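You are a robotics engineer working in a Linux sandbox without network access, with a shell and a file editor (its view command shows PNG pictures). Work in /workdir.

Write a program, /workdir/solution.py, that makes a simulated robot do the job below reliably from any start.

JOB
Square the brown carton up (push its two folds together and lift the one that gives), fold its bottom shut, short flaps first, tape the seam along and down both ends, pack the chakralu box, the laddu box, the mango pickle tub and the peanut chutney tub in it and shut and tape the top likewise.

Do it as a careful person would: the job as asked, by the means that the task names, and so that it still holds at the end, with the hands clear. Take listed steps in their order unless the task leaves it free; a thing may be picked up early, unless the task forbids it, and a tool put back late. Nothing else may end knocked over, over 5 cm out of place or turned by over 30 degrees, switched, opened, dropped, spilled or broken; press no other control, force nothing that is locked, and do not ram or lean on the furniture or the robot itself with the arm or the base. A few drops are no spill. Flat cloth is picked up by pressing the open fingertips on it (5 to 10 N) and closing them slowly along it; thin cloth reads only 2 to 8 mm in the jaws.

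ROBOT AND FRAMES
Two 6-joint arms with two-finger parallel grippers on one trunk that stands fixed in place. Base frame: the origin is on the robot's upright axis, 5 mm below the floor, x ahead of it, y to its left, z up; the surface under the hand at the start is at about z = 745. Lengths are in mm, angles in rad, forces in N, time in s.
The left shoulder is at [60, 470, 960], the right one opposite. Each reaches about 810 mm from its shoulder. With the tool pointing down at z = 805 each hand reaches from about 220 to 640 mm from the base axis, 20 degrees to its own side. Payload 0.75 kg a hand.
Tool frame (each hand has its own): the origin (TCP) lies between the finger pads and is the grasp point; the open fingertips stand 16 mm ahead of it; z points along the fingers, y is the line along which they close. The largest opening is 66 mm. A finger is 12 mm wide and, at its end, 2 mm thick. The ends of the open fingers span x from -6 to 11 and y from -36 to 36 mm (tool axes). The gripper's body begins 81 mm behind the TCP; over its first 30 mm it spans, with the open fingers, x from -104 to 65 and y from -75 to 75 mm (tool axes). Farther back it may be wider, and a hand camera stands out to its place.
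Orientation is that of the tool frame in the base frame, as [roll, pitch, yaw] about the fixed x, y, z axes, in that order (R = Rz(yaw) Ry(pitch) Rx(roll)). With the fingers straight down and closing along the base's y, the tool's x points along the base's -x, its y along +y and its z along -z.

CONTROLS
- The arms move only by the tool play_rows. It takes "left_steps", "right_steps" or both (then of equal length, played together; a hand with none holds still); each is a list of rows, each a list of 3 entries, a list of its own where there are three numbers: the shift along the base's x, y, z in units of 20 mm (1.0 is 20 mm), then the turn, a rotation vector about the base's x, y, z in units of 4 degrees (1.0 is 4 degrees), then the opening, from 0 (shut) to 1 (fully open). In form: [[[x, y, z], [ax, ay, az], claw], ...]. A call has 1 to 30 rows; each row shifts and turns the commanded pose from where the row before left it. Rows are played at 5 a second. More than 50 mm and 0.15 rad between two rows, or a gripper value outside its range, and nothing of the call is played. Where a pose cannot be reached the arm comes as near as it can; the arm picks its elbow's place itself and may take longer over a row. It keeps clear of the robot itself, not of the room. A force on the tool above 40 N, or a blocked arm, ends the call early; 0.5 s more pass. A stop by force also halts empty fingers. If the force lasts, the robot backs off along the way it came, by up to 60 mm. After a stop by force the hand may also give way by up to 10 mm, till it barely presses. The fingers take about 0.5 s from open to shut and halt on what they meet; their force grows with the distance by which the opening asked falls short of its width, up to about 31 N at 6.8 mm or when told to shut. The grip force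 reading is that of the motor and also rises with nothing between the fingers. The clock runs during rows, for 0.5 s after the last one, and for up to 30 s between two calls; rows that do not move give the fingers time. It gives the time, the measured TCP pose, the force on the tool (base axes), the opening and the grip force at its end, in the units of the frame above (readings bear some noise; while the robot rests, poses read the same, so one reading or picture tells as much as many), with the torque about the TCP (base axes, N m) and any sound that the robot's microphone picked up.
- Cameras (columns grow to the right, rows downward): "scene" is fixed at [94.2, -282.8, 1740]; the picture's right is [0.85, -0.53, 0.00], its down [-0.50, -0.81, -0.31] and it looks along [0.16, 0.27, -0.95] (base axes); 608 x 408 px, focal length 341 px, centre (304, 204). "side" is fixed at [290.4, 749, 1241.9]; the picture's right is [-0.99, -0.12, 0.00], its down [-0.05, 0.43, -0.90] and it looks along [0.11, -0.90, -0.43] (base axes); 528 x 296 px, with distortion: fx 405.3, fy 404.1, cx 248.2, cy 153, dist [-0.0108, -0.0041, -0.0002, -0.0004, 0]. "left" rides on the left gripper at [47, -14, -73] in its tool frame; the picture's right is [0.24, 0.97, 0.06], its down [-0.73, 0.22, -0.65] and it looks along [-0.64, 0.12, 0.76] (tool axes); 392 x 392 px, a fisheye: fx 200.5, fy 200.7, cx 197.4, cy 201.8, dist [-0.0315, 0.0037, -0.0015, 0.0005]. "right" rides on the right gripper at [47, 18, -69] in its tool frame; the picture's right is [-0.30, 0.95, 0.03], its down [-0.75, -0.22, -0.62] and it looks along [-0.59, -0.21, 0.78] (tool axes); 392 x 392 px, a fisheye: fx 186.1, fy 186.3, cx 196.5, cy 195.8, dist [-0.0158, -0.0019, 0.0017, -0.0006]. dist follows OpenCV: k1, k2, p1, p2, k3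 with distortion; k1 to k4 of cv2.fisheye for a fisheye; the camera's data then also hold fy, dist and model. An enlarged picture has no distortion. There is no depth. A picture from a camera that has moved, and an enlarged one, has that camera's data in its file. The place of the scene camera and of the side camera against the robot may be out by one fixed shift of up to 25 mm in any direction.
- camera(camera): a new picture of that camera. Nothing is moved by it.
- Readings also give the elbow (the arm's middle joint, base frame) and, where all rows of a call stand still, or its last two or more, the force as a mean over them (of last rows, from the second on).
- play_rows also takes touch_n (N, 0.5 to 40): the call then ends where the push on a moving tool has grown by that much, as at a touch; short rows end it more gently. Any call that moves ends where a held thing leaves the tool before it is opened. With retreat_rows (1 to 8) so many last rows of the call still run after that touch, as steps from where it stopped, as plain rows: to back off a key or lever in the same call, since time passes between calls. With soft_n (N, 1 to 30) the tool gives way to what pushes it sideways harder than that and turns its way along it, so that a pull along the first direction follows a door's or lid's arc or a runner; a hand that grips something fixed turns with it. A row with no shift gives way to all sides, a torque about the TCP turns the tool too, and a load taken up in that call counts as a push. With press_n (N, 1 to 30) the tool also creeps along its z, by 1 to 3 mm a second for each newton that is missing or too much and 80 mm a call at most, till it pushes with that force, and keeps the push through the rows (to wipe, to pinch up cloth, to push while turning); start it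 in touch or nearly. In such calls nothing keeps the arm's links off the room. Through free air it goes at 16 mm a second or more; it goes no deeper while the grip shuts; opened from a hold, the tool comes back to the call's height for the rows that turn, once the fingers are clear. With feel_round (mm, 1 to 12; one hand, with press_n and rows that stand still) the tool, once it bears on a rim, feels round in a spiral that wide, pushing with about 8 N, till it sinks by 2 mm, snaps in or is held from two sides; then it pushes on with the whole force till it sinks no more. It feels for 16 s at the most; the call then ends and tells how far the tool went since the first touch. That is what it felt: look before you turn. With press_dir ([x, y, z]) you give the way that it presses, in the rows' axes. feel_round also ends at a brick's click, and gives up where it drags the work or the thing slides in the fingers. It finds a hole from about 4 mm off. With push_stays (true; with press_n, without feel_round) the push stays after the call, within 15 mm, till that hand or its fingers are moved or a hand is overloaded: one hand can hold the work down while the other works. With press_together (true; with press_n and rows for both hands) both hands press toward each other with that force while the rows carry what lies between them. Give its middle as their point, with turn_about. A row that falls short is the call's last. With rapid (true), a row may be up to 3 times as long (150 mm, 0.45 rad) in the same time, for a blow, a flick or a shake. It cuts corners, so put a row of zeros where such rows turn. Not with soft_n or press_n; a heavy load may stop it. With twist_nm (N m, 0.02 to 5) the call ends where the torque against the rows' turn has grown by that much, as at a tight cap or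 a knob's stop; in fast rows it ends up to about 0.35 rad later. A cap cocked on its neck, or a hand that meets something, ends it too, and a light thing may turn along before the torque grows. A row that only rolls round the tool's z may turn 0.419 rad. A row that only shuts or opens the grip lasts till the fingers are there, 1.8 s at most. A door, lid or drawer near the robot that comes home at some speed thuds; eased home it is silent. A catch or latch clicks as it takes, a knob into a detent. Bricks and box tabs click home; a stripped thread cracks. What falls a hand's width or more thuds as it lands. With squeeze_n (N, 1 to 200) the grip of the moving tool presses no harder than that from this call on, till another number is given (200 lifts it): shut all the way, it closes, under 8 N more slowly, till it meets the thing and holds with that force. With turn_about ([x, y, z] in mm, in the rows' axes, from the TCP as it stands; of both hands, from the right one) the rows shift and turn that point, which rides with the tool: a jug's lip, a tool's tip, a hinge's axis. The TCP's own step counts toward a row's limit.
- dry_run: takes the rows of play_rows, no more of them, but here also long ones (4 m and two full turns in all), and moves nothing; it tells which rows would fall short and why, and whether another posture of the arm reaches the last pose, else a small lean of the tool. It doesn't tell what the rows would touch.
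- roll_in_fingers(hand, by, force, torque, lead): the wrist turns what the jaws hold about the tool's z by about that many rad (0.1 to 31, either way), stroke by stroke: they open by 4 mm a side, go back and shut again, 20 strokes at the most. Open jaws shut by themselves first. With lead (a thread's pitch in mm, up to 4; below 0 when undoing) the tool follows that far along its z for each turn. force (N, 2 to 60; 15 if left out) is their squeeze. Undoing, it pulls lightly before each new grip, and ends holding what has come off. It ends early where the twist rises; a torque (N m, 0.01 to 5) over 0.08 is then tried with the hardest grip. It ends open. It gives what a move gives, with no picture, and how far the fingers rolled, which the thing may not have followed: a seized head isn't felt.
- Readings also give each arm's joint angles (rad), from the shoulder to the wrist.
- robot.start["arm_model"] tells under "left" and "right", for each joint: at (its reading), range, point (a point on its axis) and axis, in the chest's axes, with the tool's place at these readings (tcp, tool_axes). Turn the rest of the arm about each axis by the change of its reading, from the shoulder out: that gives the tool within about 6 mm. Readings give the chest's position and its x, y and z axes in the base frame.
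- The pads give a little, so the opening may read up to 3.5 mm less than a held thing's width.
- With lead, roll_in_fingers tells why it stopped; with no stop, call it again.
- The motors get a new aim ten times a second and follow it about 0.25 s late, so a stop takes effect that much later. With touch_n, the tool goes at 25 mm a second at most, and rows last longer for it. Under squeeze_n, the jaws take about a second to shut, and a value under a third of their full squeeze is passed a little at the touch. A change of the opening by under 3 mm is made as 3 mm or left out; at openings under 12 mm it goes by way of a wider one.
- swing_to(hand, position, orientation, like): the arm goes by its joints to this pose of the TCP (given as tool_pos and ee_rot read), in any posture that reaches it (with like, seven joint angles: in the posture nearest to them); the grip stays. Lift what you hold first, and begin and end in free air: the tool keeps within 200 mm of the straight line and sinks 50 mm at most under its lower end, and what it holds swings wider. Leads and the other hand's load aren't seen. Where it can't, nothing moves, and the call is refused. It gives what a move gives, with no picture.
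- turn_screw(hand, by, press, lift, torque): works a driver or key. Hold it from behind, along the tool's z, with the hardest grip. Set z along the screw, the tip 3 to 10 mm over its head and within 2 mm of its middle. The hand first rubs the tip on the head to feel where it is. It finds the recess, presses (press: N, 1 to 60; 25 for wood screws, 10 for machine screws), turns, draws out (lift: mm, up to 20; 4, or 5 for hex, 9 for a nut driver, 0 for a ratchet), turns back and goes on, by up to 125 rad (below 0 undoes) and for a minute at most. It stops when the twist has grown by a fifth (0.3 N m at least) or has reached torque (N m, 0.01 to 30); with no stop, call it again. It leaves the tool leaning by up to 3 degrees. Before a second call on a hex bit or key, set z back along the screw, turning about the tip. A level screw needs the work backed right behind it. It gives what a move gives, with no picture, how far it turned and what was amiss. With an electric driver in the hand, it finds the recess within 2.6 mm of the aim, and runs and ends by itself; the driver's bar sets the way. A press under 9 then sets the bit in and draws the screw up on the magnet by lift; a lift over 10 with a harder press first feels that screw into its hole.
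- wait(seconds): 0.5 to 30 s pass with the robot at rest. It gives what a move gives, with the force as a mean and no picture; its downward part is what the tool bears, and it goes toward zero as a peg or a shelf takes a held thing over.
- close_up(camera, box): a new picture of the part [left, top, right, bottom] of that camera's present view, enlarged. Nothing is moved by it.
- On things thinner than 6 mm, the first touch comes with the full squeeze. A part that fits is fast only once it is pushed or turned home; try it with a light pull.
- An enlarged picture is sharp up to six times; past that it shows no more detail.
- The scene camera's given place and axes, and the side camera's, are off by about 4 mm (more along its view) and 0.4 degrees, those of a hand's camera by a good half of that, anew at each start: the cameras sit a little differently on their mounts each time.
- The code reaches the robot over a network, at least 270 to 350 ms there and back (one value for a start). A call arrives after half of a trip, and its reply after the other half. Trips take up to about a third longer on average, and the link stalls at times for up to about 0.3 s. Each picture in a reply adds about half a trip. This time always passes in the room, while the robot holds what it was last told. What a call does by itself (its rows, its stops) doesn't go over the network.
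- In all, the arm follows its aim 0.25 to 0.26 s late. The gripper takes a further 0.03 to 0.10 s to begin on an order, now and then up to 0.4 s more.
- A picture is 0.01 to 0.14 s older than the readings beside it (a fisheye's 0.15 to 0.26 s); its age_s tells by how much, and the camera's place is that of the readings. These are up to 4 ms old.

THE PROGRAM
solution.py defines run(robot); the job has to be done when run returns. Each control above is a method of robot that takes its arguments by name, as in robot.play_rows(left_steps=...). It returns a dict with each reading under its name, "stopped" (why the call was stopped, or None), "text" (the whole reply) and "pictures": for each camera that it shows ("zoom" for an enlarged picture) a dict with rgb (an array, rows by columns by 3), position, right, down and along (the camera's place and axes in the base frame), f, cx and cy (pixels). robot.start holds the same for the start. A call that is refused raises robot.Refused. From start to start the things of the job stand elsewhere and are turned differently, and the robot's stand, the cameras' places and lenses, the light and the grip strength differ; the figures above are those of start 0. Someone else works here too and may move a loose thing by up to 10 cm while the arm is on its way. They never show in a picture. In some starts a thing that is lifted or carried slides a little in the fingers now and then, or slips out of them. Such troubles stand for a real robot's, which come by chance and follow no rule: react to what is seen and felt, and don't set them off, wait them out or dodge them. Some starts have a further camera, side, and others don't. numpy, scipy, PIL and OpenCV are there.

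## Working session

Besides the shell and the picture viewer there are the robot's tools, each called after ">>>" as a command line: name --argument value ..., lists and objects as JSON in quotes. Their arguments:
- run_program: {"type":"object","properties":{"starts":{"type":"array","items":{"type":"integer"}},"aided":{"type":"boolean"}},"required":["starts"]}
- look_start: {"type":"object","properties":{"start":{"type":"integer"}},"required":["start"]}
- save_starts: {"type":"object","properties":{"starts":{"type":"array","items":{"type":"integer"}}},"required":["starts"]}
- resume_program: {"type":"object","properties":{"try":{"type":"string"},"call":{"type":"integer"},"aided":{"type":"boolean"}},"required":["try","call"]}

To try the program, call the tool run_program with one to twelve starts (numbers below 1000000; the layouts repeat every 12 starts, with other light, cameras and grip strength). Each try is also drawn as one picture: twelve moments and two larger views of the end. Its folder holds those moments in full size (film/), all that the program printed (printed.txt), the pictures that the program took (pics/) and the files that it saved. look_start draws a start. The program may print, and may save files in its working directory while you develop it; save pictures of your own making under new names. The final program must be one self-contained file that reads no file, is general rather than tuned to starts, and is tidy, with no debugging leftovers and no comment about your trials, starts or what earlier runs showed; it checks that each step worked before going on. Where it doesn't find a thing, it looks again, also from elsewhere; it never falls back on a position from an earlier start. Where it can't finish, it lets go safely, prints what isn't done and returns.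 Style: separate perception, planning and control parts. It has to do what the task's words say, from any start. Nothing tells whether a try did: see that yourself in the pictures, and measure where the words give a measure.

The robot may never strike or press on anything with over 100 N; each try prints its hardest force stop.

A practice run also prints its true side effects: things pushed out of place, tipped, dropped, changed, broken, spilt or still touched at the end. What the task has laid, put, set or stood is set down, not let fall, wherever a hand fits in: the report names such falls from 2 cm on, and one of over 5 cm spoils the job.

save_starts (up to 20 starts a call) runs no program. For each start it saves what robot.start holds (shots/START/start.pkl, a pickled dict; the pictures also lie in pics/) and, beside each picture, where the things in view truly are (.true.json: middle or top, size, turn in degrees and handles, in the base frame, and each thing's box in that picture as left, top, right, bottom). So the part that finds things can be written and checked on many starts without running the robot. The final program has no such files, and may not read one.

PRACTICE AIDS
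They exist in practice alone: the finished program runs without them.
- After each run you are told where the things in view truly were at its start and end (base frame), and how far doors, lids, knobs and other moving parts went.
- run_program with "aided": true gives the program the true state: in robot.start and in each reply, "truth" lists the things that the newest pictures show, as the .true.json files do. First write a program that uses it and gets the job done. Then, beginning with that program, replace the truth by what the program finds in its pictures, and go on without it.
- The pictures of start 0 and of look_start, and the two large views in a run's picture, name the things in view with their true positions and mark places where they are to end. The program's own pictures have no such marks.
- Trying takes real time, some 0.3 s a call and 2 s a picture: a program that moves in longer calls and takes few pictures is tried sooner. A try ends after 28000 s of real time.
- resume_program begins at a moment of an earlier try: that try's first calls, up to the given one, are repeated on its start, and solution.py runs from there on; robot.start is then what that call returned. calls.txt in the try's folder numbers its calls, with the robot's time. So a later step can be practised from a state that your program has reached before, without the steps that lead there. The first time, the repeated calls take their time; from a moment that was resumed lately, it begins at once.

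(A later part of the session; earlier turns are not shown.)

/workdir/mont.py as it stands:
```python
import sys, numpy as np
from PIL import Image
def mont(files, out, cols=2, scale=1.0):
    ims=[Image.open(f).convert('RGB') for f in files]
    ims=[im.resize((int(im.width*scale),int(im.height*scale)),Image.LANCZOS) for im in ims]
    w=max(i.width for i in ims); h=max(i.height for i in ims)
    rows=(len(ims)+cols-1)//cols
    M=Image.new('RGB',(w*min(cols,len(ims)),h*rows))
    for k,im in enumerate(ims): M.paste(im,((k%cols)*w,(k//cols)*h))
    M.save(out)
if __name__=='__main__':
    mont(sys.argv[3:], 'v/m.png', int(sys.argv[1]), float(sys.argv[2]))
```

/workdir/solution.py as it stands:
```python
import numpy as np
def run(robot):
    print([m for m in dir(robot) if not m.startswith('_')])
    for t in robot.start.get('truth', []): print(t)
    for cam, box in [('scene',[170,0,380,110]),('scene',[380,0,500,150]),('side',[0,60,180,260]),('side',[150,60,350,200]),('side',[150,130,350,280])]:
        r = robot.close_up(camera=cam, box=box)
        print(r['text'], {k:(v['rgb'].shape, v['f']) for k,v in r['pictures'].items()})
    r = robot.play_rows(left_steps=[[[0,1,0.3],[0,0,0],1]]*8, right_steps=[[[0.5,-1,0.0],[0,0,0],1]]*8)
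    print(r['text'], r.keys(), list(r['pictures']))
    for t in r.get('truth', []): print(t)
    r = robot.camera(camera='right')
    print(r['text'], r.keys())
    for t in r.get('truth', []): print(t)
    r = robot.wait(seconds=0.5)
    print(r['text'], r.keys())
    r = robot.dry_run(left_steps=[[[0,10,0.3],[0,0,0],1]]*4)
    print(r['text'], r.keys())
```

View /workdir/v/m.png

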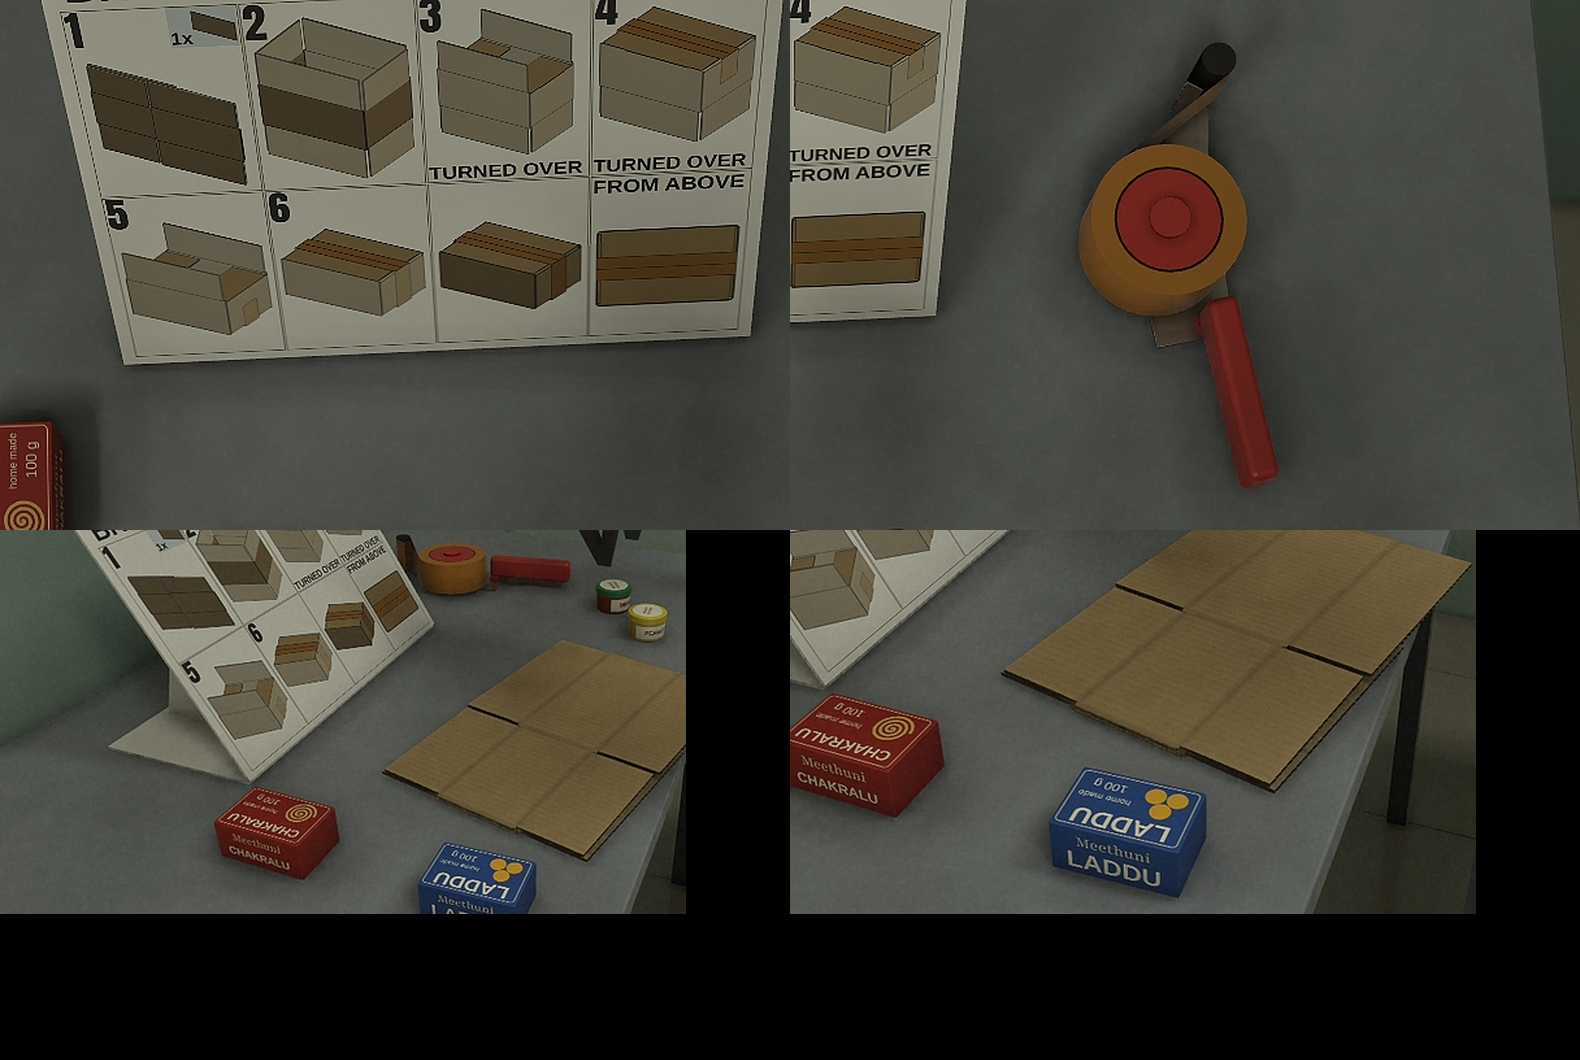

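```bash
cd /workdir; mkdir -p src; cat > src/kin.py <<'EOF'
import math
import numpy as np
import cv2
from scipy.spatial.transform import Rotation

HANDS = ('left', 'right')
UP = np.array([0.0, 0.0, 1.0])


def vec(*a):
    return np.array(a, float)


def unit(v):
    v = np.asarray(v, float)
    return v / np.linalg.norm(v)


def rot(axis, deg):
    return Rotation.from_rotvec(unit(axis) * math.radians(deg)).as_matrix()


def rotvec(R):
    return Rotation.from_matrix(R).as_rotvec()


def from_rotvec(w):
    return Rotation.from_rotvec(w).as_matrix()


def tool_axes(pointing, closing):
    z = unit(pointing)
    y = unit(np.asarray(closing, float) - z * np.dot(z, closing))
    return np.column_stack([np.cross(y, z), y, z])


def _ry(a):
    c, s = math.cos(a), math.sin(a)
    return np.array([[c, 0, s], [0, 1, 0], [-s, 0, c]])


def _rz(a):
    c, s = math.cos(a), math.sin(a)
    return np.array([[c, -s, 0], [s, c, 0], [0, 0, 1]])


class Arm:
    UPPER, CRANK, FORE, HAND = 305.9, 0.1965, 300.0, 200.0
    LOW = np.array([-3.054, -1.815, 0.035, -3.054, -1.832, -3.054])
    HIGH = np.array([3.054, 1.221, 3.106, 3.054, 2.199, 3.054])

    def __init__(self, hand):
        self.side = 1.0 if hand == 'left' else -1.0
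        self.shoulder = vec(60, 470 * self.side, 959.8)
        s = -self.side
        self.signs = vec(s, 1, 1, s, 1, s)

    def chain(self, q):
        a = np.asarray(q) * self.signs
        R1 = _rz(a[0])
        elbow = self.shoulder + R1 @ _ry(a[1] + self.CRANK)[:, 2] * self.UPPER
        R3 = R1 @ _ry(a[1] + a[2])
        wrist = elbow + R3[:, 2] * self.FORE
        R4 = R3 @ _rz(a[3])
        R = R4 @ _ry(a[4]) @ _rz(a[5])
        points = [self.shoulder, self.shoulder, elbow, wrist, wrist, wrist]
        axes = np.array([UP, R1[:, 1], R1[:, 1], R3[:, 2], R4[:, 1], R[:, 2]]) * self.signs[:, None]
        return wrist + R[:, 2] * self.HAND, R, np.array(points), axes

    def fk(self, q):
        return self.chain(q)[:2]

    def jacobian(self, q):
        p, _, points, axes = self.chain(q)
        return np.vstack([np.cross(axes, p - points).T, axes.T])

    def solutions(self, p, R):
        w = p - R[:, 2] * self.HAND - self.shoulder
        d = np.linalg.norm(w)
        c = (d * d - self.UPPER ** 2 - self.FORE ** 2) / (2 * self.UPPER * self.FORE)
        if abs(c) > 1:
            return []
        bend = math.acos(c)
        a0 = math.atan2(w[1], w[0])
        lean = math.atan2(math.hypot(w[0], w[1]), w[2]) - math.atan2(self.FORE * math.sin(bend), self.UPPER + self.FORE * c)
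        a1, a2 = lean - self.CRANK, bend + self.CRANK
        M = (_rz(a0) @ _ry(a1 + a2)).T @ R
        out = []
        for s in (1, -1):
            a4 = s * math.acos(np.clip(M[2, 2], -1, 1))
            out.append(vec(a0, a1, a2, math.atan2(s * M[1, 2], s * M[0, 2]), a4, math.atan2(s * M[2, 1], -s * M[2, 0])) * self.signs)
        return out

    def margin(self, q):
        return float(min((q - self.LOW).min(), (self.HIGH - q).min()))

    def ik(self, p, R, near):
        sols = self.solutions(p, R)
        if not sols:
            return None
        sols = [near + (q - near + np.pi) % (2 * np.pi) - np.pi for q in sols]
        return min(sols, key=lambda q: np.abs(q - near).sum())


def joints_of(reply, hand):
    return np.delete(np.array(reply[hand + '_joint angles'], float), 2)


def pose_of(reply, hand):
    return np.array(reply[hand + '_tool_pos'], float), Rotation.from_euler('xyz', reply[hand + '_ee_rot']).as_matrix()
EOF
cat > /tmp/t.py <<'EOF'
import sys,pickle; sys.path.insert(0,'/workdir/src')
from kin import *
np.set_printoptions(precision=3,suppress=True)
for i in range(0,12,2):
    s=pickle.load(open(f'/workdir/shots/{i}/start.pkl','rb'))
    for h in HANDS:
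        A=Arm(h); q=joints_of(s,h); p,R=pose_of(s,h); pf,Rf=A.fk(q)
        c=s['pictures'][h]
        print(h,p,pf-p,rotvec(Rf@R.T),np.abs(A.ik(p,R,q)-q).max().round(4), R.T@(c['position']-p), R.T@c['along'], c['f'])
s=pickle.load(open(f'/workdir/shots/1/start.pkl','rb')); print(s['left_tool_pos'],s['right_tool_pos'])
EOF
python3 /tmp/t.py
```

```text
left [ 346.8   71.2 1004.9] [ 0.291  0.029 -0.525] [-0.     0.001 -0.001] 0.0015 [ 46.271 -14.996 -73.449] [-0.639  0.116  0.76 ] 200.5
right [ 447.5 -310.3  998.7] [ 0.298  0.16  -0.123] [-0.    -0.     0.001] 0.0011 [ 46.587  16.478 -69.497] [-0.586 -0.209  0.783] 186.1
left [333.1 119.1 983.5] [-0.255 -0.001 -0.789] [ 0.002  0.001 -0.001] 0.0013 [ 49.825 -15.958 -72.294] [-0.555  0.14   0.82 ] 176.3
right [ 328.4 -132.2 1007.7] [ 0.266  0.068 -0.567] [0.001 0.001 0.   ] 0.0015 [ 45.027  16.555 -72.812] [-0.504 -0.166  0.847] 193.8
left [ 367.4  199.3 1026.1] [-0.026  0.036 -0.979] [ 0.001  0.002 -0.   ] 0.0018 [ 49.121 -16.685 -74.724] [-0.5    0.17   0.849] 188.5
right [ 328.5 -132.9 1057.7] [-0.172  0.342 -0.885] [-0.001  0.002  0.002] 0.0017 [ 48.58   14.984 -69.524] [-0.642 -0.158  0.75 ] 187.6
left [ 363.5  206.8 1004.1] [ 0.057  0.166 -0.05 ] [-0.002  0.    -0.   ] 0.0017 [ 51.686 -15.828 -71.158] [-0.584  0.169  0.794] 202.4
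right [ 323.8 -143.4  998.6] [ 0.341  0.213 -0.992] [-0.001 -0.    -0.   ] 0.0021 [ 51.153  10.213 -71.836] [-0.518 -0.194  0.833] 189.9
left [ 369.2  196.7 1007.6] [0.342 0.163 0.181] [-0.    -0.002 -0.001] 0.0014 [ 47.673 -12.786 -73.76 ] [-0.631  0.206  0.748] 195.2
right [ 337.8 -106.5 1039.1] [ 0.339  0.258 -0.707] [0.    0.    0.002] 0.002 [ 53.643   9.241 -69.542] [-0.644 -0.099  0.758] 180.8
left [333.4 119.5 988.7] [ 0.026  0.221 -0.042] [-0.    -0.001 -0.002] 0.0024 [ 46.624 -19.103 -72.79 ] [-0.578  0.157  0.801] 200.3
right [ 314.7 -162.9 1054.4] [-0.079  0.278 -0.803] [-0.001  0.     0.003] 0.0016 [ 50.817  17.105 -72.331] [-0.494 -0.198  0.847] 188.2
[314.3, 163.9, 1039.7] [333.0, -120.8, 992.3]
```

```bash
cd /workdir; cat > src/dev.py <<'EOF'
import pickle as _pickle, sys as _sys, time as _time, traceback as _tb
np.set_printoptions(precision=1, suppress=True, linewidth=200)
_LOG = open('log.txt', 'w')
def log(*a):
    print(*a, file=_LOG); _LOG.flush()
class Spy:
    """development wrapper: records every call and reply"""
    def __init__(self, robot, n=0):
        self._r = robot; self.start = robot.start; self.Refused = robot.Refused; self.n = n
        self.f = open('calls.pkl', 'wb'); self.T = {}; self.seen(robot.start); self.dump('start', {}, robot.start)
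    def seen(self, r):
        self.fresh = set()
        for t in r.get('truth', []) or []:
            k = t['name'].replace('brown carton ', ''); self.T[k] = t; self.fresh.add(k)
    def dump(self, name, kw, r):
        d = {k: v for k, v in r.items() if k != 'pictures'}
        d['pictures'] = {c: {a: b for a, b in p.items() if a != 'rgb'} for c, p in r.get('pictures', {}).items()}
        _pickle.dump((self.n, name, kw, d), self.f); self.f.flush()
    def __getattr__(self, name):
        fn = getattr(self._r, name)
        def call(**kw):
            self.n += 1
            try:
                r = fn(**kw)
            except self.Refused as e:
                log('#%d REFUSED' % self.n, name, e); raise
            self.seen(r); self.dump(name, kw, r)
            extra = [l for l in r['text'].split('\n') if not l.startswith(('left_', 'right_', 'chest', 't:', 'taken')) and 'joints allow' not in l and 'of its own' not in l]
            if extra: log('#%d' % self.n, name, ' | '.join(extra))
            return r
        return call
EOF
cat > src/rig0.py <<'EOF'
class Rig:
    def __init__(self, robot):
        self.robot = robot
        self.last = robot.start
        self.arm = {h: Arm(h) for h in HANDS}
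        self.cmd = {h: pose_of(self.last, h) for h in HANDS}
        self.grip = {h: min(1.0, self.last[h + '_gripper_width'] / 66.0) for h in HANDS}

    def pose(self, h):
        return pose_of(self.last, h)

    def play(self, paths, **opts):
        n = max(len(p) for p in paths.values())
        paths = {h: p + [p[-1]] * (n - len(p)) for h, p in paths.items()}
        for i in range(0, n, 30):
            kw = {}
            for h, path in paths.items():
                rows = []
                for p, R, g in path[i:i + 30]:
                    p0, R0 = self.cmd[h]
                    rows.append([((p - p0) / 20).tolist(), (np.degrees(rotvec(R @ R0.T)) / 4).tolist(), float(g)])
                    self.cmd[h] = (p, R); self.grip[h] = g
                kw[h + '_steps'] = rows
            self.last = self.robot.play_rows(**kw, **opts)
            if self.last['stopped']:
                for h in paths: self.cmd[h] = self.pose(h)
                break
        return self.last

    def move(self, speed=150, turn=30, opts={}, **goals):
        n = 1
        for h, g in goals.items():
            p0, R0 = self.cmd[h]
            n = max(n, np.linalg.norm(g[0] - p0) / (speed / 5), np.degrees(np.linalg.norm(rotvec(g[1] @ R0.T))) / (turn / 5))
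        n = math.ceil(n)
        paths = {}
        for h, g in goals.items():
            p0, R0 = self.cmd[h]; w = rotvec(g[1] @ R0.T)
            paths[h] = [(p0 + (g[0] - p0) * k / n, from_rotvec(w * k / n) @ R0, g[2] if len(g) > 2 else self.grip[h]) for k in range(1, n + 1)]
        return self.play(paths, **opts)

    def show(self, tag=''):
        for h in HANDS:
            p, R = self.pose(h); pc, Rc = self.cmd[h]; q = joints_of(self.last, h)
            qc = self.arm[h].ik(pc, Rc, q)
            log('#%d' % self.robot.n, tag, h[0], p, 'err', p - pc, np.degrees(rotvec(R @ Rc.T)), 'dq', np.degrees(q - qc) if qc is not None else None, 'F', self.last[h + '_ft_force'], 'w', self.last[h + '_gripper_width'])
DOWN = tool_axes((0, 0, -1), (0, 1, 0))
EOF
cat > mk.sh <<'EOF'
#!/bin/bash
# mk.sh file... : concatenates src parts into solution.py
cd /workdir; : > solution.py; for f in "$@"; do cat src/$f.py >> solution.py; printf '\n\n' >> solution.py; done; python3 -m py_compile solution.py
EOF
chmod +x mk.sh
cat > src/e1.py <<'EOF'
def run(robot):
    robot = Spy(robot); rig = Rig(robot)
    g = vec(482, -432, 771)
    def look(pos, pointing, closing, zoom=True):
        rig.move(right=(pos, tool_axes(pointing, closing)))
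        rig.show()
        robot.camera(camera='right')
        robot.close_up(camera='right', box=[96, 40, 296, 240])
    rig.show()
    look(g + vec(-110, 20, 150), (0, 0, -1), (0, 1, 0))
    rig.move(right=rig.cmd['right']); rig.show('same')
    look(g + vec(20, 20, 130), (0, 0, -1), (0, 1, 0))
    look(g + vec(100, 20, 100), (0, 0, -1), (0, 1, 0))
    look(g + vec(-50, 110, 70), (0, 0, -1), (1, 0, 0))
    look(g + vec(100, 110, 70), (0, 0, -1), (1, 0, 0))
    look(g + vec(100, 0, 130), (0, 0, -1), (0, 1, 0))
    look(g + vec(100, -110, 70), (0, 0, -1), (-1, 0, 0))
    look(g + vec(-50, -110, 70), (0, 0, -1), (-1, 0, 0))
    rig.move(right=(vec(420, -250, 900), DOWN), left=(vec(400, 100, 900), DOWN))
    robot.camera(camera='side'); robot.camera(camera='scene')
    def zoom(cam, p, half):
        c = robot.start['pictures'][cam]; d = p - c['position']; z = d @ c['along']
        u, v = c['cx'] + c['f'] * (d @ c['right']) / z, c['cy'] + c['f'] * (d @ c['down']) / z
        r = half * c['f'] / z
        robot.close_up(camera=cam, box=[int(max(0, u - r)), int(max(0, v - r)), int(u + r), int(v + r)])
    zoom('scene', g, 130)
    rig.move(left=(vec(400, 100, 800), DOWN))
    zoom('side', vec(400, 100, 880), 130)
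    rig.move(left=(vec(400, 100, 800), tool_axes((0, 0, -1), (1, 0, 0))))
    zoom('side', vec(400, 100, 880), 130)
    rig.move(left=(vec(400, 100, 800), tool_axes((0, 0, -1), (1, 0, 0)), 0)); robot.wait(seconds=1)
    zoom('side', vec(400, 100, 850), 80)
EOF
./mk.sh kin dev rig0 e1
```

```text
(no output)
```

>>> run_program --starts '[11]' --aided true

```text
start 11: the program ran to its end; ended at 48 s after 36 calls; force stops 0; side effects: none; picture: runs/003_start11/film.png
truly, at the start (base frame, mm): brown carton middle [446.0, 51.0, 744.0], turned -79.0 degrees; chakralu box middle [569.0, 262.0, 762.0], turned -157.0 degrees; brown carton inside top [402.0, 43.0, 820.0], turned -79.0 degrees; laddu box middle [435.0, 315.0, 760.0], turned -155.0 degrees; mango pickle tub middle [531.0, -264.0, 761.0], turned -56.0 degrees; peanut chutney tub middle [350.0, -313.0, 761.0], turned -83.0 degrees; brown carton back bottom flap middle [386.0, -113.0, 753.0], turned to 0.0 degrees (shut 90.0, open 0.0); brown carton back wall middle [474.0, -96.0, 753.0], turned to 178.0 degrees (shut 90.0, open 0.0); brown carton left bottom flap middle [356.0, 70.0, 750.0], turned to 0.0 degrees (shut 90.0, open 0.0); brown carton front bottom flap middle [359.0, 35.0, 744.0], turned to 0.0 degrees (shut 90.0, open 0.0); brown carton left wall middle [440.0, 85.0, 750.0], turned to 2.0 degrees (shut 90.0, open 0.0); brown carton back top flap middle [561.0, -80.0, 753.0], turned to 0.0 degrees (shut 90.0, open 0.0); brown carton left top flap middle [523.0, 101.0, 750.0], turned to 0.0 degrees (shut 90.0, open 0.0); brown carton front top flap middle [533.0, 67.0, 744.0], turned to 0.0 degrees (shut 90.0, open 0.0); red tape gun middle [482.0, -432.0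, 771.0], turned -3.0 degrees
truly, at the end (base frame, mm): brown carton middle [446.0, 51.0, 744.0], turned -79.0 degrees; chakralu box middle [569.0, 262.0, 762.0], turned -157.0 degrees; brown carton inside top [402.0, 43.0, 820.0], turned -79.0 degrees; laddu box middle [435.0, 315.0, 760.0], turned -155.0 degrees; mango pickle tub middle [531.0, -264.0, 761.0], turned -56.0 degrees; peanut chutney tub middle [350.0, -313.0, 761.0], turned -83.0 degrees; brown carton left wall middle [440.0, 85.0, 750.0], turned to 2.0 degrees (shut 90.0, open 0.0); brown carton left bottom flap middle [356.0, 70.0, 750.0], turned to 0.0 degrees (shut 90.0, open 0.0); brown carton front bottom flap middle [359.0, 35.0, 744.0], turned to 0.0 degrees (shut 90.0, open 0.0); brown carton left top flap middle [523.0, 101.0, 750.0], turned to 0.0 degrees (shut 90.0, open 0.0); brown carton front top flap middle [533.0, 67.0, 744.0], turned to 0.0 degrees (shut 90.0, open 0.0); brown carton back bottom flap middle [386.0, -113.0, 753.0], turned to 0.0 degrees (shut 90.0, open 0.0); brown carton back wall middle [474.0, -96.0, 753.0], turned to 178.0 degrees (shut 90.0, open 0.0); red tape gun middle [482.0, -432.0, 771.0], turned -3.0 degrees; brown carton back top flap middle [561.0, -80.0, 753.0], turned to 0.0 degrees (shut 90.0, open 0.0); carton leaflet middle [776.0, 136.0, 874.0], turned -88.0 degrees
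truly, parts that move: brown carton back bottom flap turns from 90 (shut) to 0 (open) degrees: 0 at the start, 0 to 0 on the way, 0 at the end; brown carton back wall turns from 90 (shut) to 0 (open) degrees: 178 at the start, 178 to 178 on the way, 178 at the end; brown carton left bottom flap turns from 90 (shut) to 0 (open) degrees: 0 at the start, 0 to 0 on the way, 0 at the end; brown carton front bottom flap turns from 90 (shut) to 0 (open) degrees: 0 at the start, 0 to 0 on the way, 0 at the end; brown carton left wall turns from 90 (shut) to 0 (open) degrees: 2 at the start, 2 to 2 on the way, 2 at the end; brown carton back top flap turns from 90 (shut) to 0 (open) degrees: 0 at the start, 0 to 0 on the way, 0 at the end; brown carton left top flap turns from 90 (shut) to 0 (open) degrees: 0 at the start, 0 to 0 on the way, 0 at the end; brown carton front top flap turns from 90 (shut) to 0 (open) degrees: 0 at the start, 0 to 0 on the way, 0 at the end
```

```bash
cd /workdir; ls runs/003_start11 runs/003_start11/pics | grep -v json | tr '\n' ' '; grep -v " l \[" runs/003_start11/log.txt; python3 mont.py 4 1.1 $(ls runs/003_start11/pics/0[012]*_zoom.png | head -8)
```

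```text
runs/003_start11: calls.pkl calls.txt film film.png log.txt pics printed.txt solution.py  runs/003_start11/pics: 000_left.png 000_right.png 000_scene.png 000_side.png 002_right.png 003_zoom.png 007_right.png 008_zoom.png 010_right.png 011_zoom.png 014_right.png 015_zoom.png 017_right.png 018_zoom.png 021_right.png 022_zoom.png 024_right.png 026_zoom.png 028_right.png 029_zoom.png 032_side.png 033_scene.png 034_zoom.png 036_zoom.png 039_zoom.png 042_zoom.png #0  r [ 326.3 -137.8  993.4] err [0. 0. 0.] [0. 0. 0.] dq [-0.   0.1  0.  -0.  -0.  -0.1] F [1.0, 0.0, -0.4] w 65.9
#1  r [ 370.8 -409.5  920.9] err [-1.2  2.5 -0.1] [ 0.4  1.1 -0.1] dq [ 0.2  0.5 -0.5  0.7  0.9 -0.1] F [9.4, 2.0, 0.1] w 65.9
#4 same r [ 370.7 -410.2  920.5] err [-1.3  1.8 -0.5] [ 0.4  1.1 -0.2] dq [-0.   0.5 -0.5  0.7  0.9 -0.2] F [9.2, 2.3, 0.5] w 65.9
#5  r [ 498.2 -411.2  904.5] err [-3.8  0.8  3.5] [ 0.7 -0.  -0.1] dq [-0.1 -0.9  0.9  0.7 -0.  -0.3] F [-12.5, -1.8, -1.0] w 65.9
#8  r [ 578.  -410.7  873.3] err [-4.   1.3  2.3] [ 0.7  0.1 -0.2] dq [-0.  -0.8  1.2  0.7 -0.2 -0.2] F [-15.3, -1.5, 0.2] w 65.9
#11  r [ 428.6 -324.   833.9] err [-3.4 -2.  -7.1] [-1.6  1.3  0.3] dq [ 0.4  1.2 -0.2 -1.2  0.7  0.9] F [10.7, 4.4, -4.0] w 65.9
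#14  r [ 576.5 -322.6  841.3] err [-5.5 -0.6  0.3] [-1.1 -0.3  0.1] dq [ 0.4 -1.2  2.2 -1.1 -1.1  0.7] F [-15.9, -5.2, -0.7] w 65.9
#17  r [ 577.3 -431.6  882.7] err [ -4.7   0.4 -18.3] [ 0.7  2.2 -0.2] dq [-0.3  1.7  0.6  0.9 -0.2 -0.3] F [7.5, 0.7, -4.2] w 65.9
#20  r [ 578.3 -539.2  845.2] err [-3.7  2.8  4.2] [ 1.   1.8 -0.3] dq [-0.1  0.4 -1.3  0.8  2.9 -0.1] F [-8.3, 2.0, 2.7] w 65.9
#23  r [ 429.8 -539.1  836.3] err [-2.2  2.9 -4.7] [ 1.2  3.2 -0.2] dq [ 0.1  2.  -2.   0.7  3.3 -0.2] F [10.8, -0.5, -4.0] w 65.9
```

View /workdir/v/m.png

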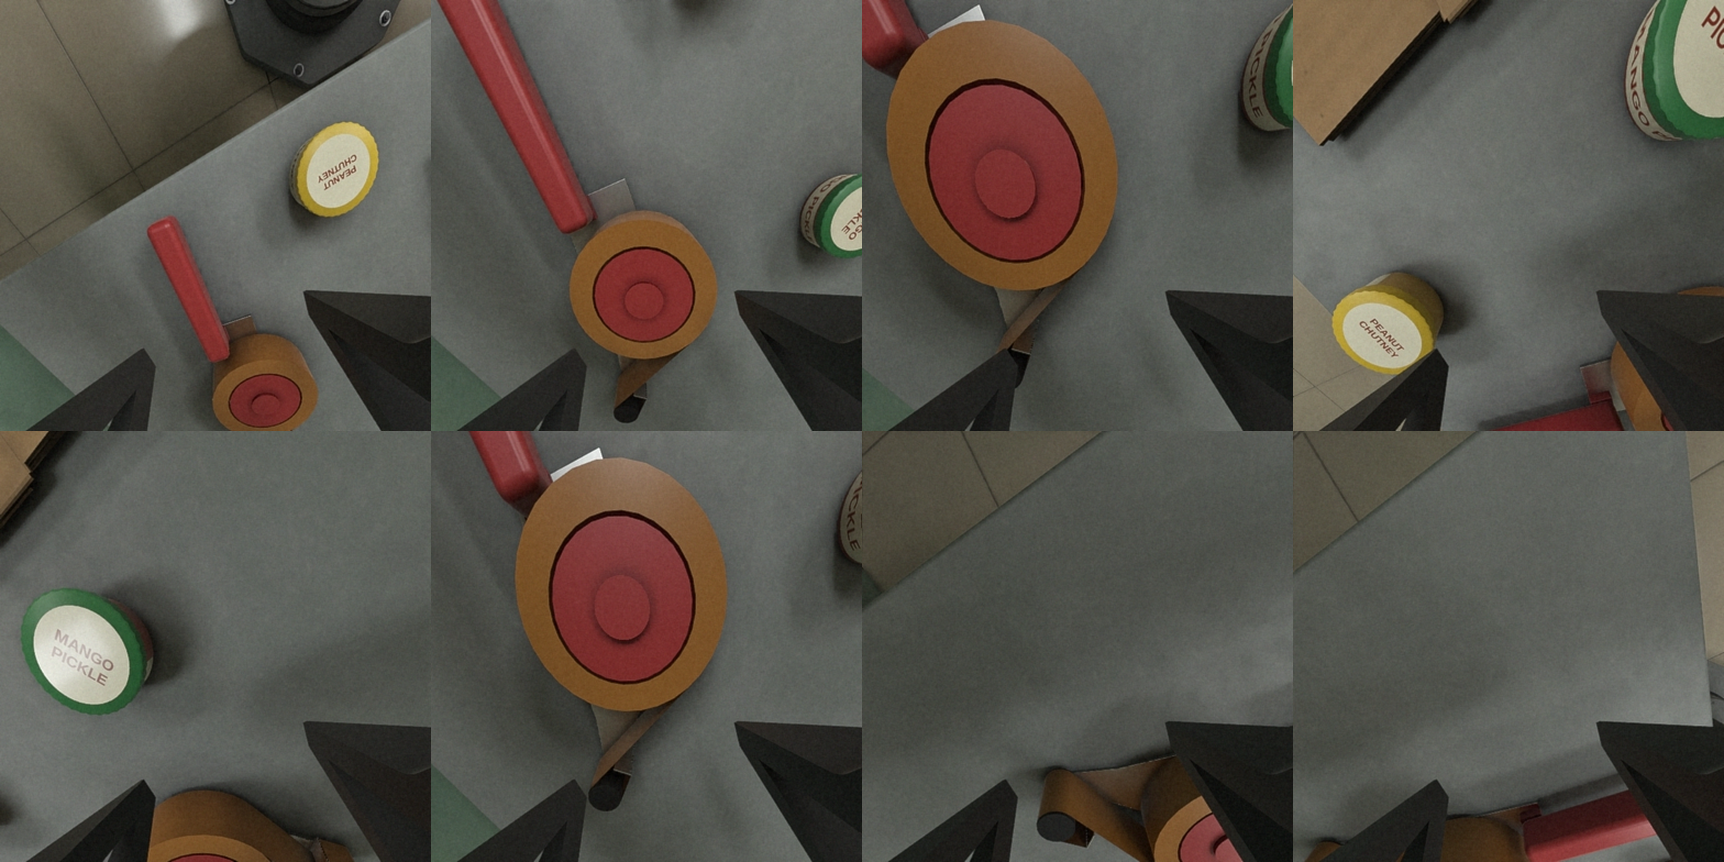

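```bash
cd /workdir; P=runs/003_start11/pics; python3 mont.py 3 1.1 $P/034_zoom.png $P/017_right.png $P/024_right.png $P/036_zoom.png $P/039_zoom.png $P/042_zoom.png; cat runs/003_start11/calls.txt | tr '\n' ';'
```

```text
1 2.7 s play_rows;2 3.1 s camera;3 3.6 s close_up;4 4.8 s play_rows;5 6.7 s play_rows;6 7.0 s camera;7 7.5 s close_up;8 9.1 s play_rows;9 9.5 s camera;10 10.1 s close_up;11 14.3 s play_rows;12 14.7 s camera;13 15.2 s close_up;14 17.3 s play_rows;15 17.6 s camera;16 18.1 s close_up;17 22.6 s play_rows;18 22.9 s camera;19 23.5 s close_up;20 27.5 s play_rows;21 27.9 s camera;22 28.4 s close_up;23 30.5 s play_rows;24 30.8 s camera;25 31.3 s close_up;26 35.6 s play_rows;27 35.9 s camera;28 36.4 s camera;29 36.9 s close_up;30 38.8 s play_rows;31 39.1 s close_up;32 43.1 s play_rows;33 43.5 s close_up;34 45.6 s play_rows;35 47.4 s wait;36 47.8 s close_up;
```

View /workdir/v/m.png

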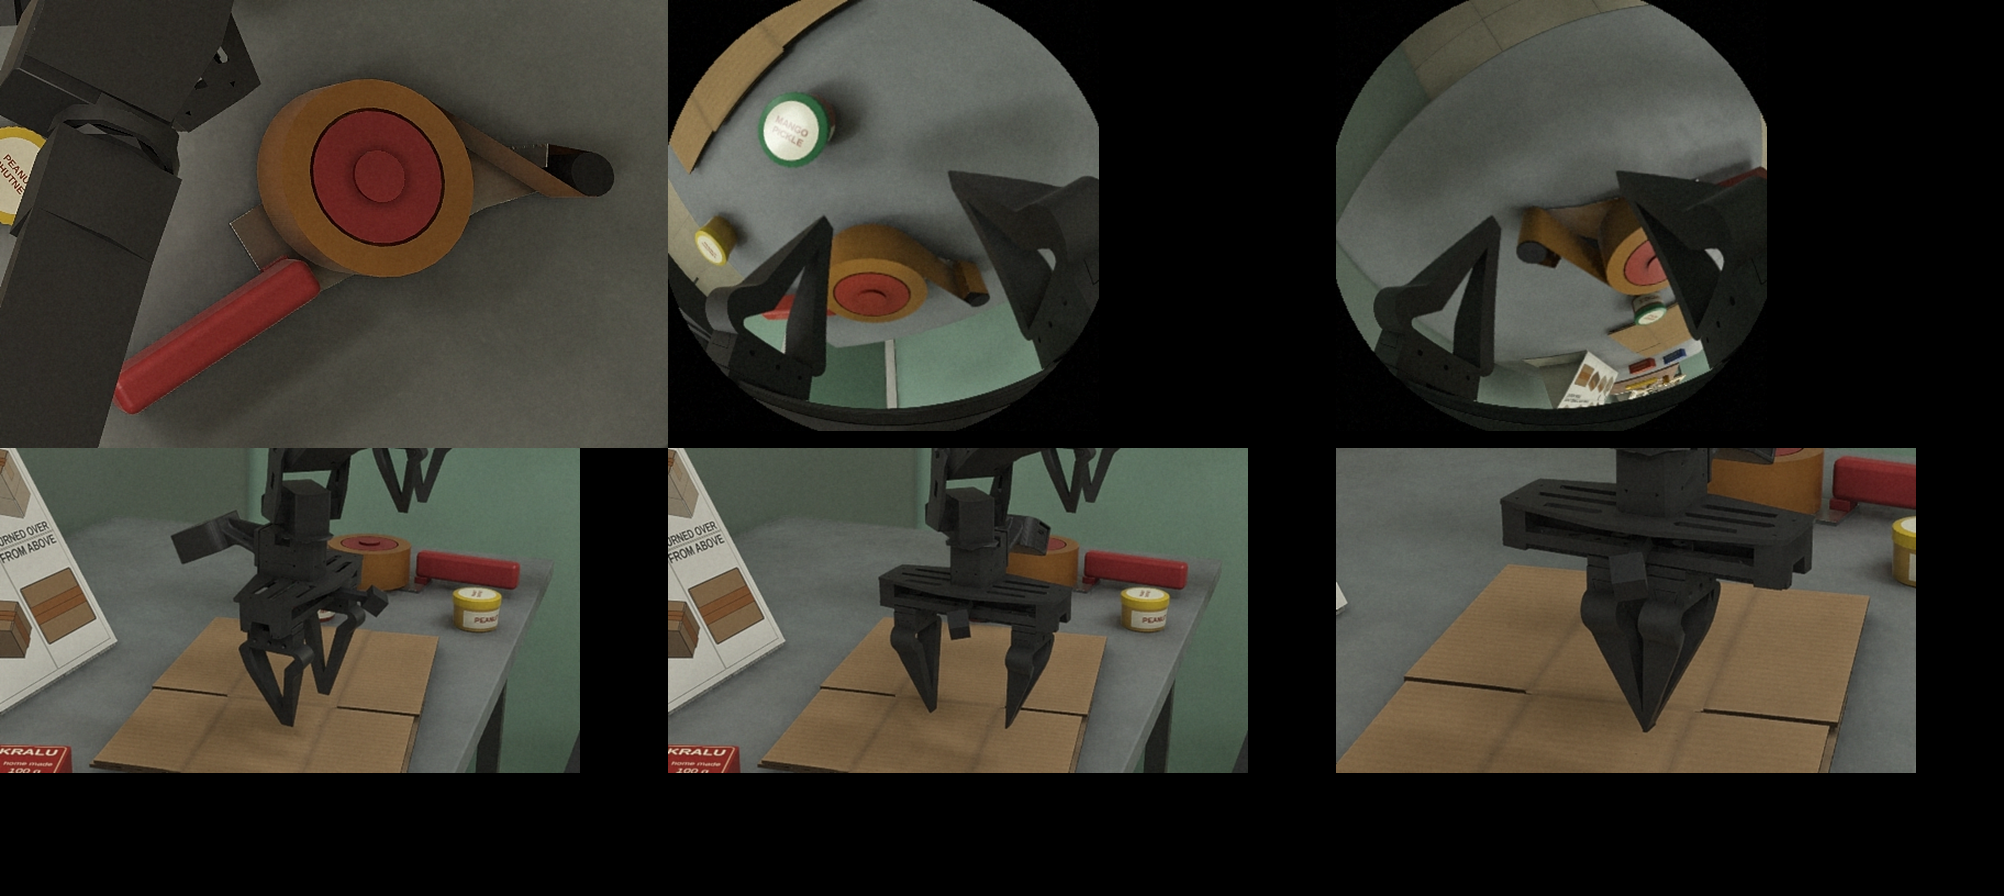

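```bash
cd /workdir; cat > src/cam.py <<'EOF'
class View:
    def __init__(self, pic):
        self.rgb = pic.get('rgb')
        self.origin = np.array(pic['position'], float)
        u, _, vt = np.linalg.svd(np.column_stack([pic['right'], pic['down'], pic['along']]))
        self.axes = u @ vt
        self.f = vec(pic['f'], pic.get('fy', pic['f']))
        self.c = vec(pic['cx'], pic['cy'])
        self.model = pic.get('model')
        self.dist = np.array(pic.get('dist', []), float)

    def project(self, points):
        d = (np.asarray(points, float) - self.origin) @ self.axes
        k = self.dist
        if self.model == 'fisheye':
            r = np.maximum(np.hypot(d[..., 0], d[..., 1]), 1e-9)
            t = np.arctan2(r, d[..., 2])
            t2 = t * t
            xy = d[..., :2] * (t * (1 + t2 * (k[0] + t2 * (k[1] + t2 * (k[2] + t2 * k[3])))) / r)[..., None]
        else:
            xy = d[..., :2] / np.maximum(d[..., 2:], 1e-3)
            if len(k):
                r2 = np.minimum((xy ** 2).sum(-1, keepdims=True), 2.0)
                xy = xy * (1 + r2 * (k[0] + r2 * k[1]))
        return xy * self.f + self.c

    def rays(self, pixels):
        xy = (np.asarray(pixels, float) - self.c) / self.f
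        k = self.dist
        if self.model == 'fisheye':
            r = np.maximum(np.linalg.norm(xy, axis=-1, keepdims=True), 1e-9)
            t = r.copy()
            for _ in range(6):
                t2 = t * t
                t = r / (1 + t2 * (k[0] + t2 * (k[1] + t2 * (k[2] + t2 * k[3]))))
            d = np.concatenate([xy / r * np.sin(t), np.cos(t)], -1)
        else:
            if len(k):
                r2 = (xy ** 2).sum(-1, keepdims=True)
                xy = xy / (1 + r2 * (k[0] + r2 * k[1]))
            d = np.concatenate([xy, np.ones_like(xy[..., :1])], -1)
            d /= np.linalg.norm(d, axis=-1, keepdims=True)
        return d @ self.axes.T

    def on_level(self, pixels, z):
        d = self.rays(pixels)
        return self.origin + d * ((z - self.origin[2]) / d[..., 2:])
EOF
cat > tl.py <<'EOF'
import sys, json, pickle, glob, os
for _f in ('kin','cam'): exec(open(f'/workdir/src/{_f}.py').read())
from PIL import Image
np.set_printoptions(precision=1,suppress=True,linewidth=200)
def loadpic(f):
    d=json.load(open(f[:-4]+'.json')); d['rgb']=np.array(Image.open(f).convert('RGB')); return View(d)
def calls(run):
    out=[]
    with open(run+'/calls.pkl','rb') as f:
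        while True:
            try: out.append(pickle.load(f))
            except EOFError: break
    return out
def ortho(v,o,ex,ey,xr,yr,s=4,grid=10):
    xs=np.arange(xr[0],xr[1],1/s); ys=np.arange(yr[1],yr[0],-1/s)
    P=o+xs[None,:,None]*ex+ys[:,None,None]*ey
    uv=v.project(P).astype(np.float32)-0.5
    im=cv2.remap(v.rgb,uv[...,0],uv[...,1],cv2.INTER_CUBIC)
    im=np.clip(im*1.6,0,255).astype(np.uint8)
    if grid:
        for x in range(int(np.ceil(xr[0]/grid))*grid,xr[1],grid):
            for y in range(int(np.ceil(yr[0]/grid))*grid,yr[1],grid):
                cv2.circle(im,(int((x-xr[0])*s),int((yr[1]-y)*s)),2 if x%50==0 and y%50==0 else 0,(0,255,255),-1)
            if x%50==0: cv2.putText(im,str(x),(int((x-xr[0])*s),12),0,0.4,(255,255,0))
        for y in range(int(np.ceil(yr[0]/50))*50,yr[1],50): cv2.putText(im,str(y),(0,int((yr[1]-y)*s)),0,0.4,(255,255,0))
    return im
def save(im,f='v/m.png'): Image.fromarray(im).save('/workdir/'+f)
def lastrun(k=1): return sorted(glob.glob('/workdir/runs/*'),key=lambda p:int(os.path.basename(p).split('_')[0]))[-k]
EOF
python3 - <<'EOF'
from tl import *
v=loadpic('runs/003_start11/pics/034_zoom.png')
R=rot(UP,-3)
a=ortho(v,vec(482,-432,796),R[:,0],R[:,1],(-180,180),(-80,80))
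v=loadpic('runs/002_start1/pics/002_zoom.png')
R=rot(UP,8)
b=ortho(v,vec(683,-388,790),R[:,0],R[:,1],(-180,180),(-80,80))
save(np.vstack([a,b]))
EOF
```

```text
(no output)
```

View /workdir/v/m.png

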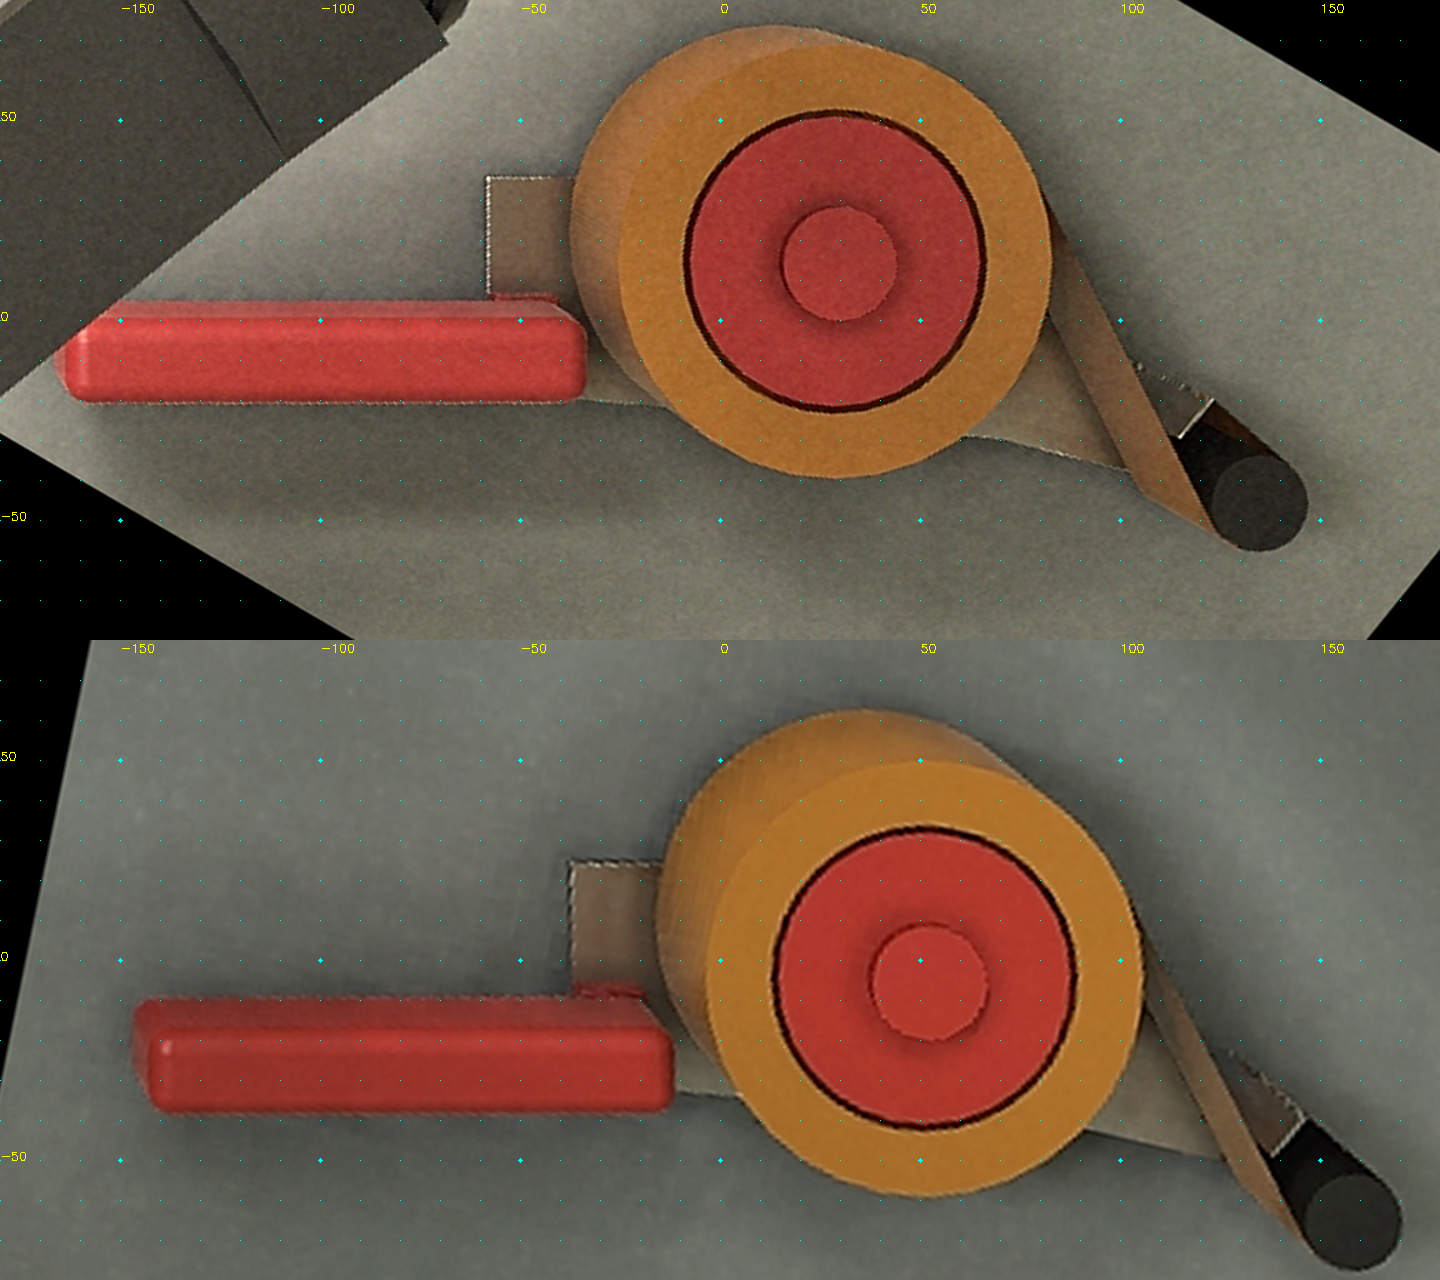

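```bash
cd /workdir; cat >> src/rig0.py <<'EOF'
def zoom(robot, cam, p, half, name=None):
    c = robot.start['pictures'].get(cam) if cam in ('scene', 'side') else None
    if c is None:
        c = robot.camera(camera=cam)['pictures'][cam]
        if cam in ('scene', 'side'): robot.start['pictures'][cam] = c
    v = View(c); u = v.project(p); r = half * v.f[0] / np.linalg.norm(p - v.origin); H, W = c['rgb'].shape[:2]
    box = [int(max(0, u[0] - r)), int(max(0, u[1] - r)), int(min(W, u[0] + r)), int(min(H, u[1] + r))]
    try:
        pic = robot.close_up(camera=cam, box=box)['pictures']['zoom']
    except robot.Refused:
        return None
    return View(pic)
def tshow(robot, *names):
    for n in names:
        t = robot.T.get(n)
        if t: log('   ', n, '' if n in robot.fresh else '(old)', {k: v for k, v in t.items() if k in ('centre', 'yaw', 'tilt', 'handles', 'now', 'size')})
EOF
cat > src/e1.py <<'EOF'
def run(robot):
    robot = Spy(robot); rig = Rig(robot)
    t = robot.T['red tape gun']; g = np.array(t['centre']); G = rot(UP, t['yaw'])
    grasp = g + G @ vec(-66, -17.5, -8)
    R = G @ DOWN
    rig.move(right=(grasp + vec(0, 0, 90), R, 0.8), left=(vec(380, 200, 1000), DOWN))
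    robot.camera(camera='right')
    rig.move(right=(grasp, R, 0.8), speed=60); rig.show()
    robot.camera(camera='right')
    rig.move(right=(grasp, R, 0)); robot.wait(seconds=0.5); rig.show(); tshow(robot, 'red tape gun')
    robot.camera(camera='right')
    rig.move(right=(grasp + vec(0, 0, 150), R), speed=60); rig.show(); tshow(robot, 'red tape gun')
    robot.camera(camera='right')
    zoom(robot, 'side', g + vec(0, 0, 150), 160)
    # upright, tool pointing at azimuth 50
    az = 45
    d = rot(UP, az)[:, 0]
    Gu = np.column_stack([np.cross(UP, -d), UP, -d])
    Ru = Gu @ DOWN
    p = vec(400, 20, 980)
    log(robot.dry_run(right_steps=[[((p - rig.cmd['right'][0]) / 20).tolist(), (np.degrees(rotvec(Ru @ R.T)) / 4).tolist(), 0]])['text'])
    rig.move(left=(vec(350, 350, 1050), DOWN))
    rig.move(right=(p, Ru)); rig.show()
    robot.camera(camera='right'); tshow(robot, 'red tape gun')
    robot.camera(camera='side'); robot.camera(camera='scene')
    nose = p + Gu @ vec(207, -33, 8)
    zoom(robot, 'side', nose, 60); zoom(robot, 'scene', nose, 60)
    log(robot.T.keys())
EOF
./mk.sh kin cam dev rig0 e1
```

```text
(no output)
```

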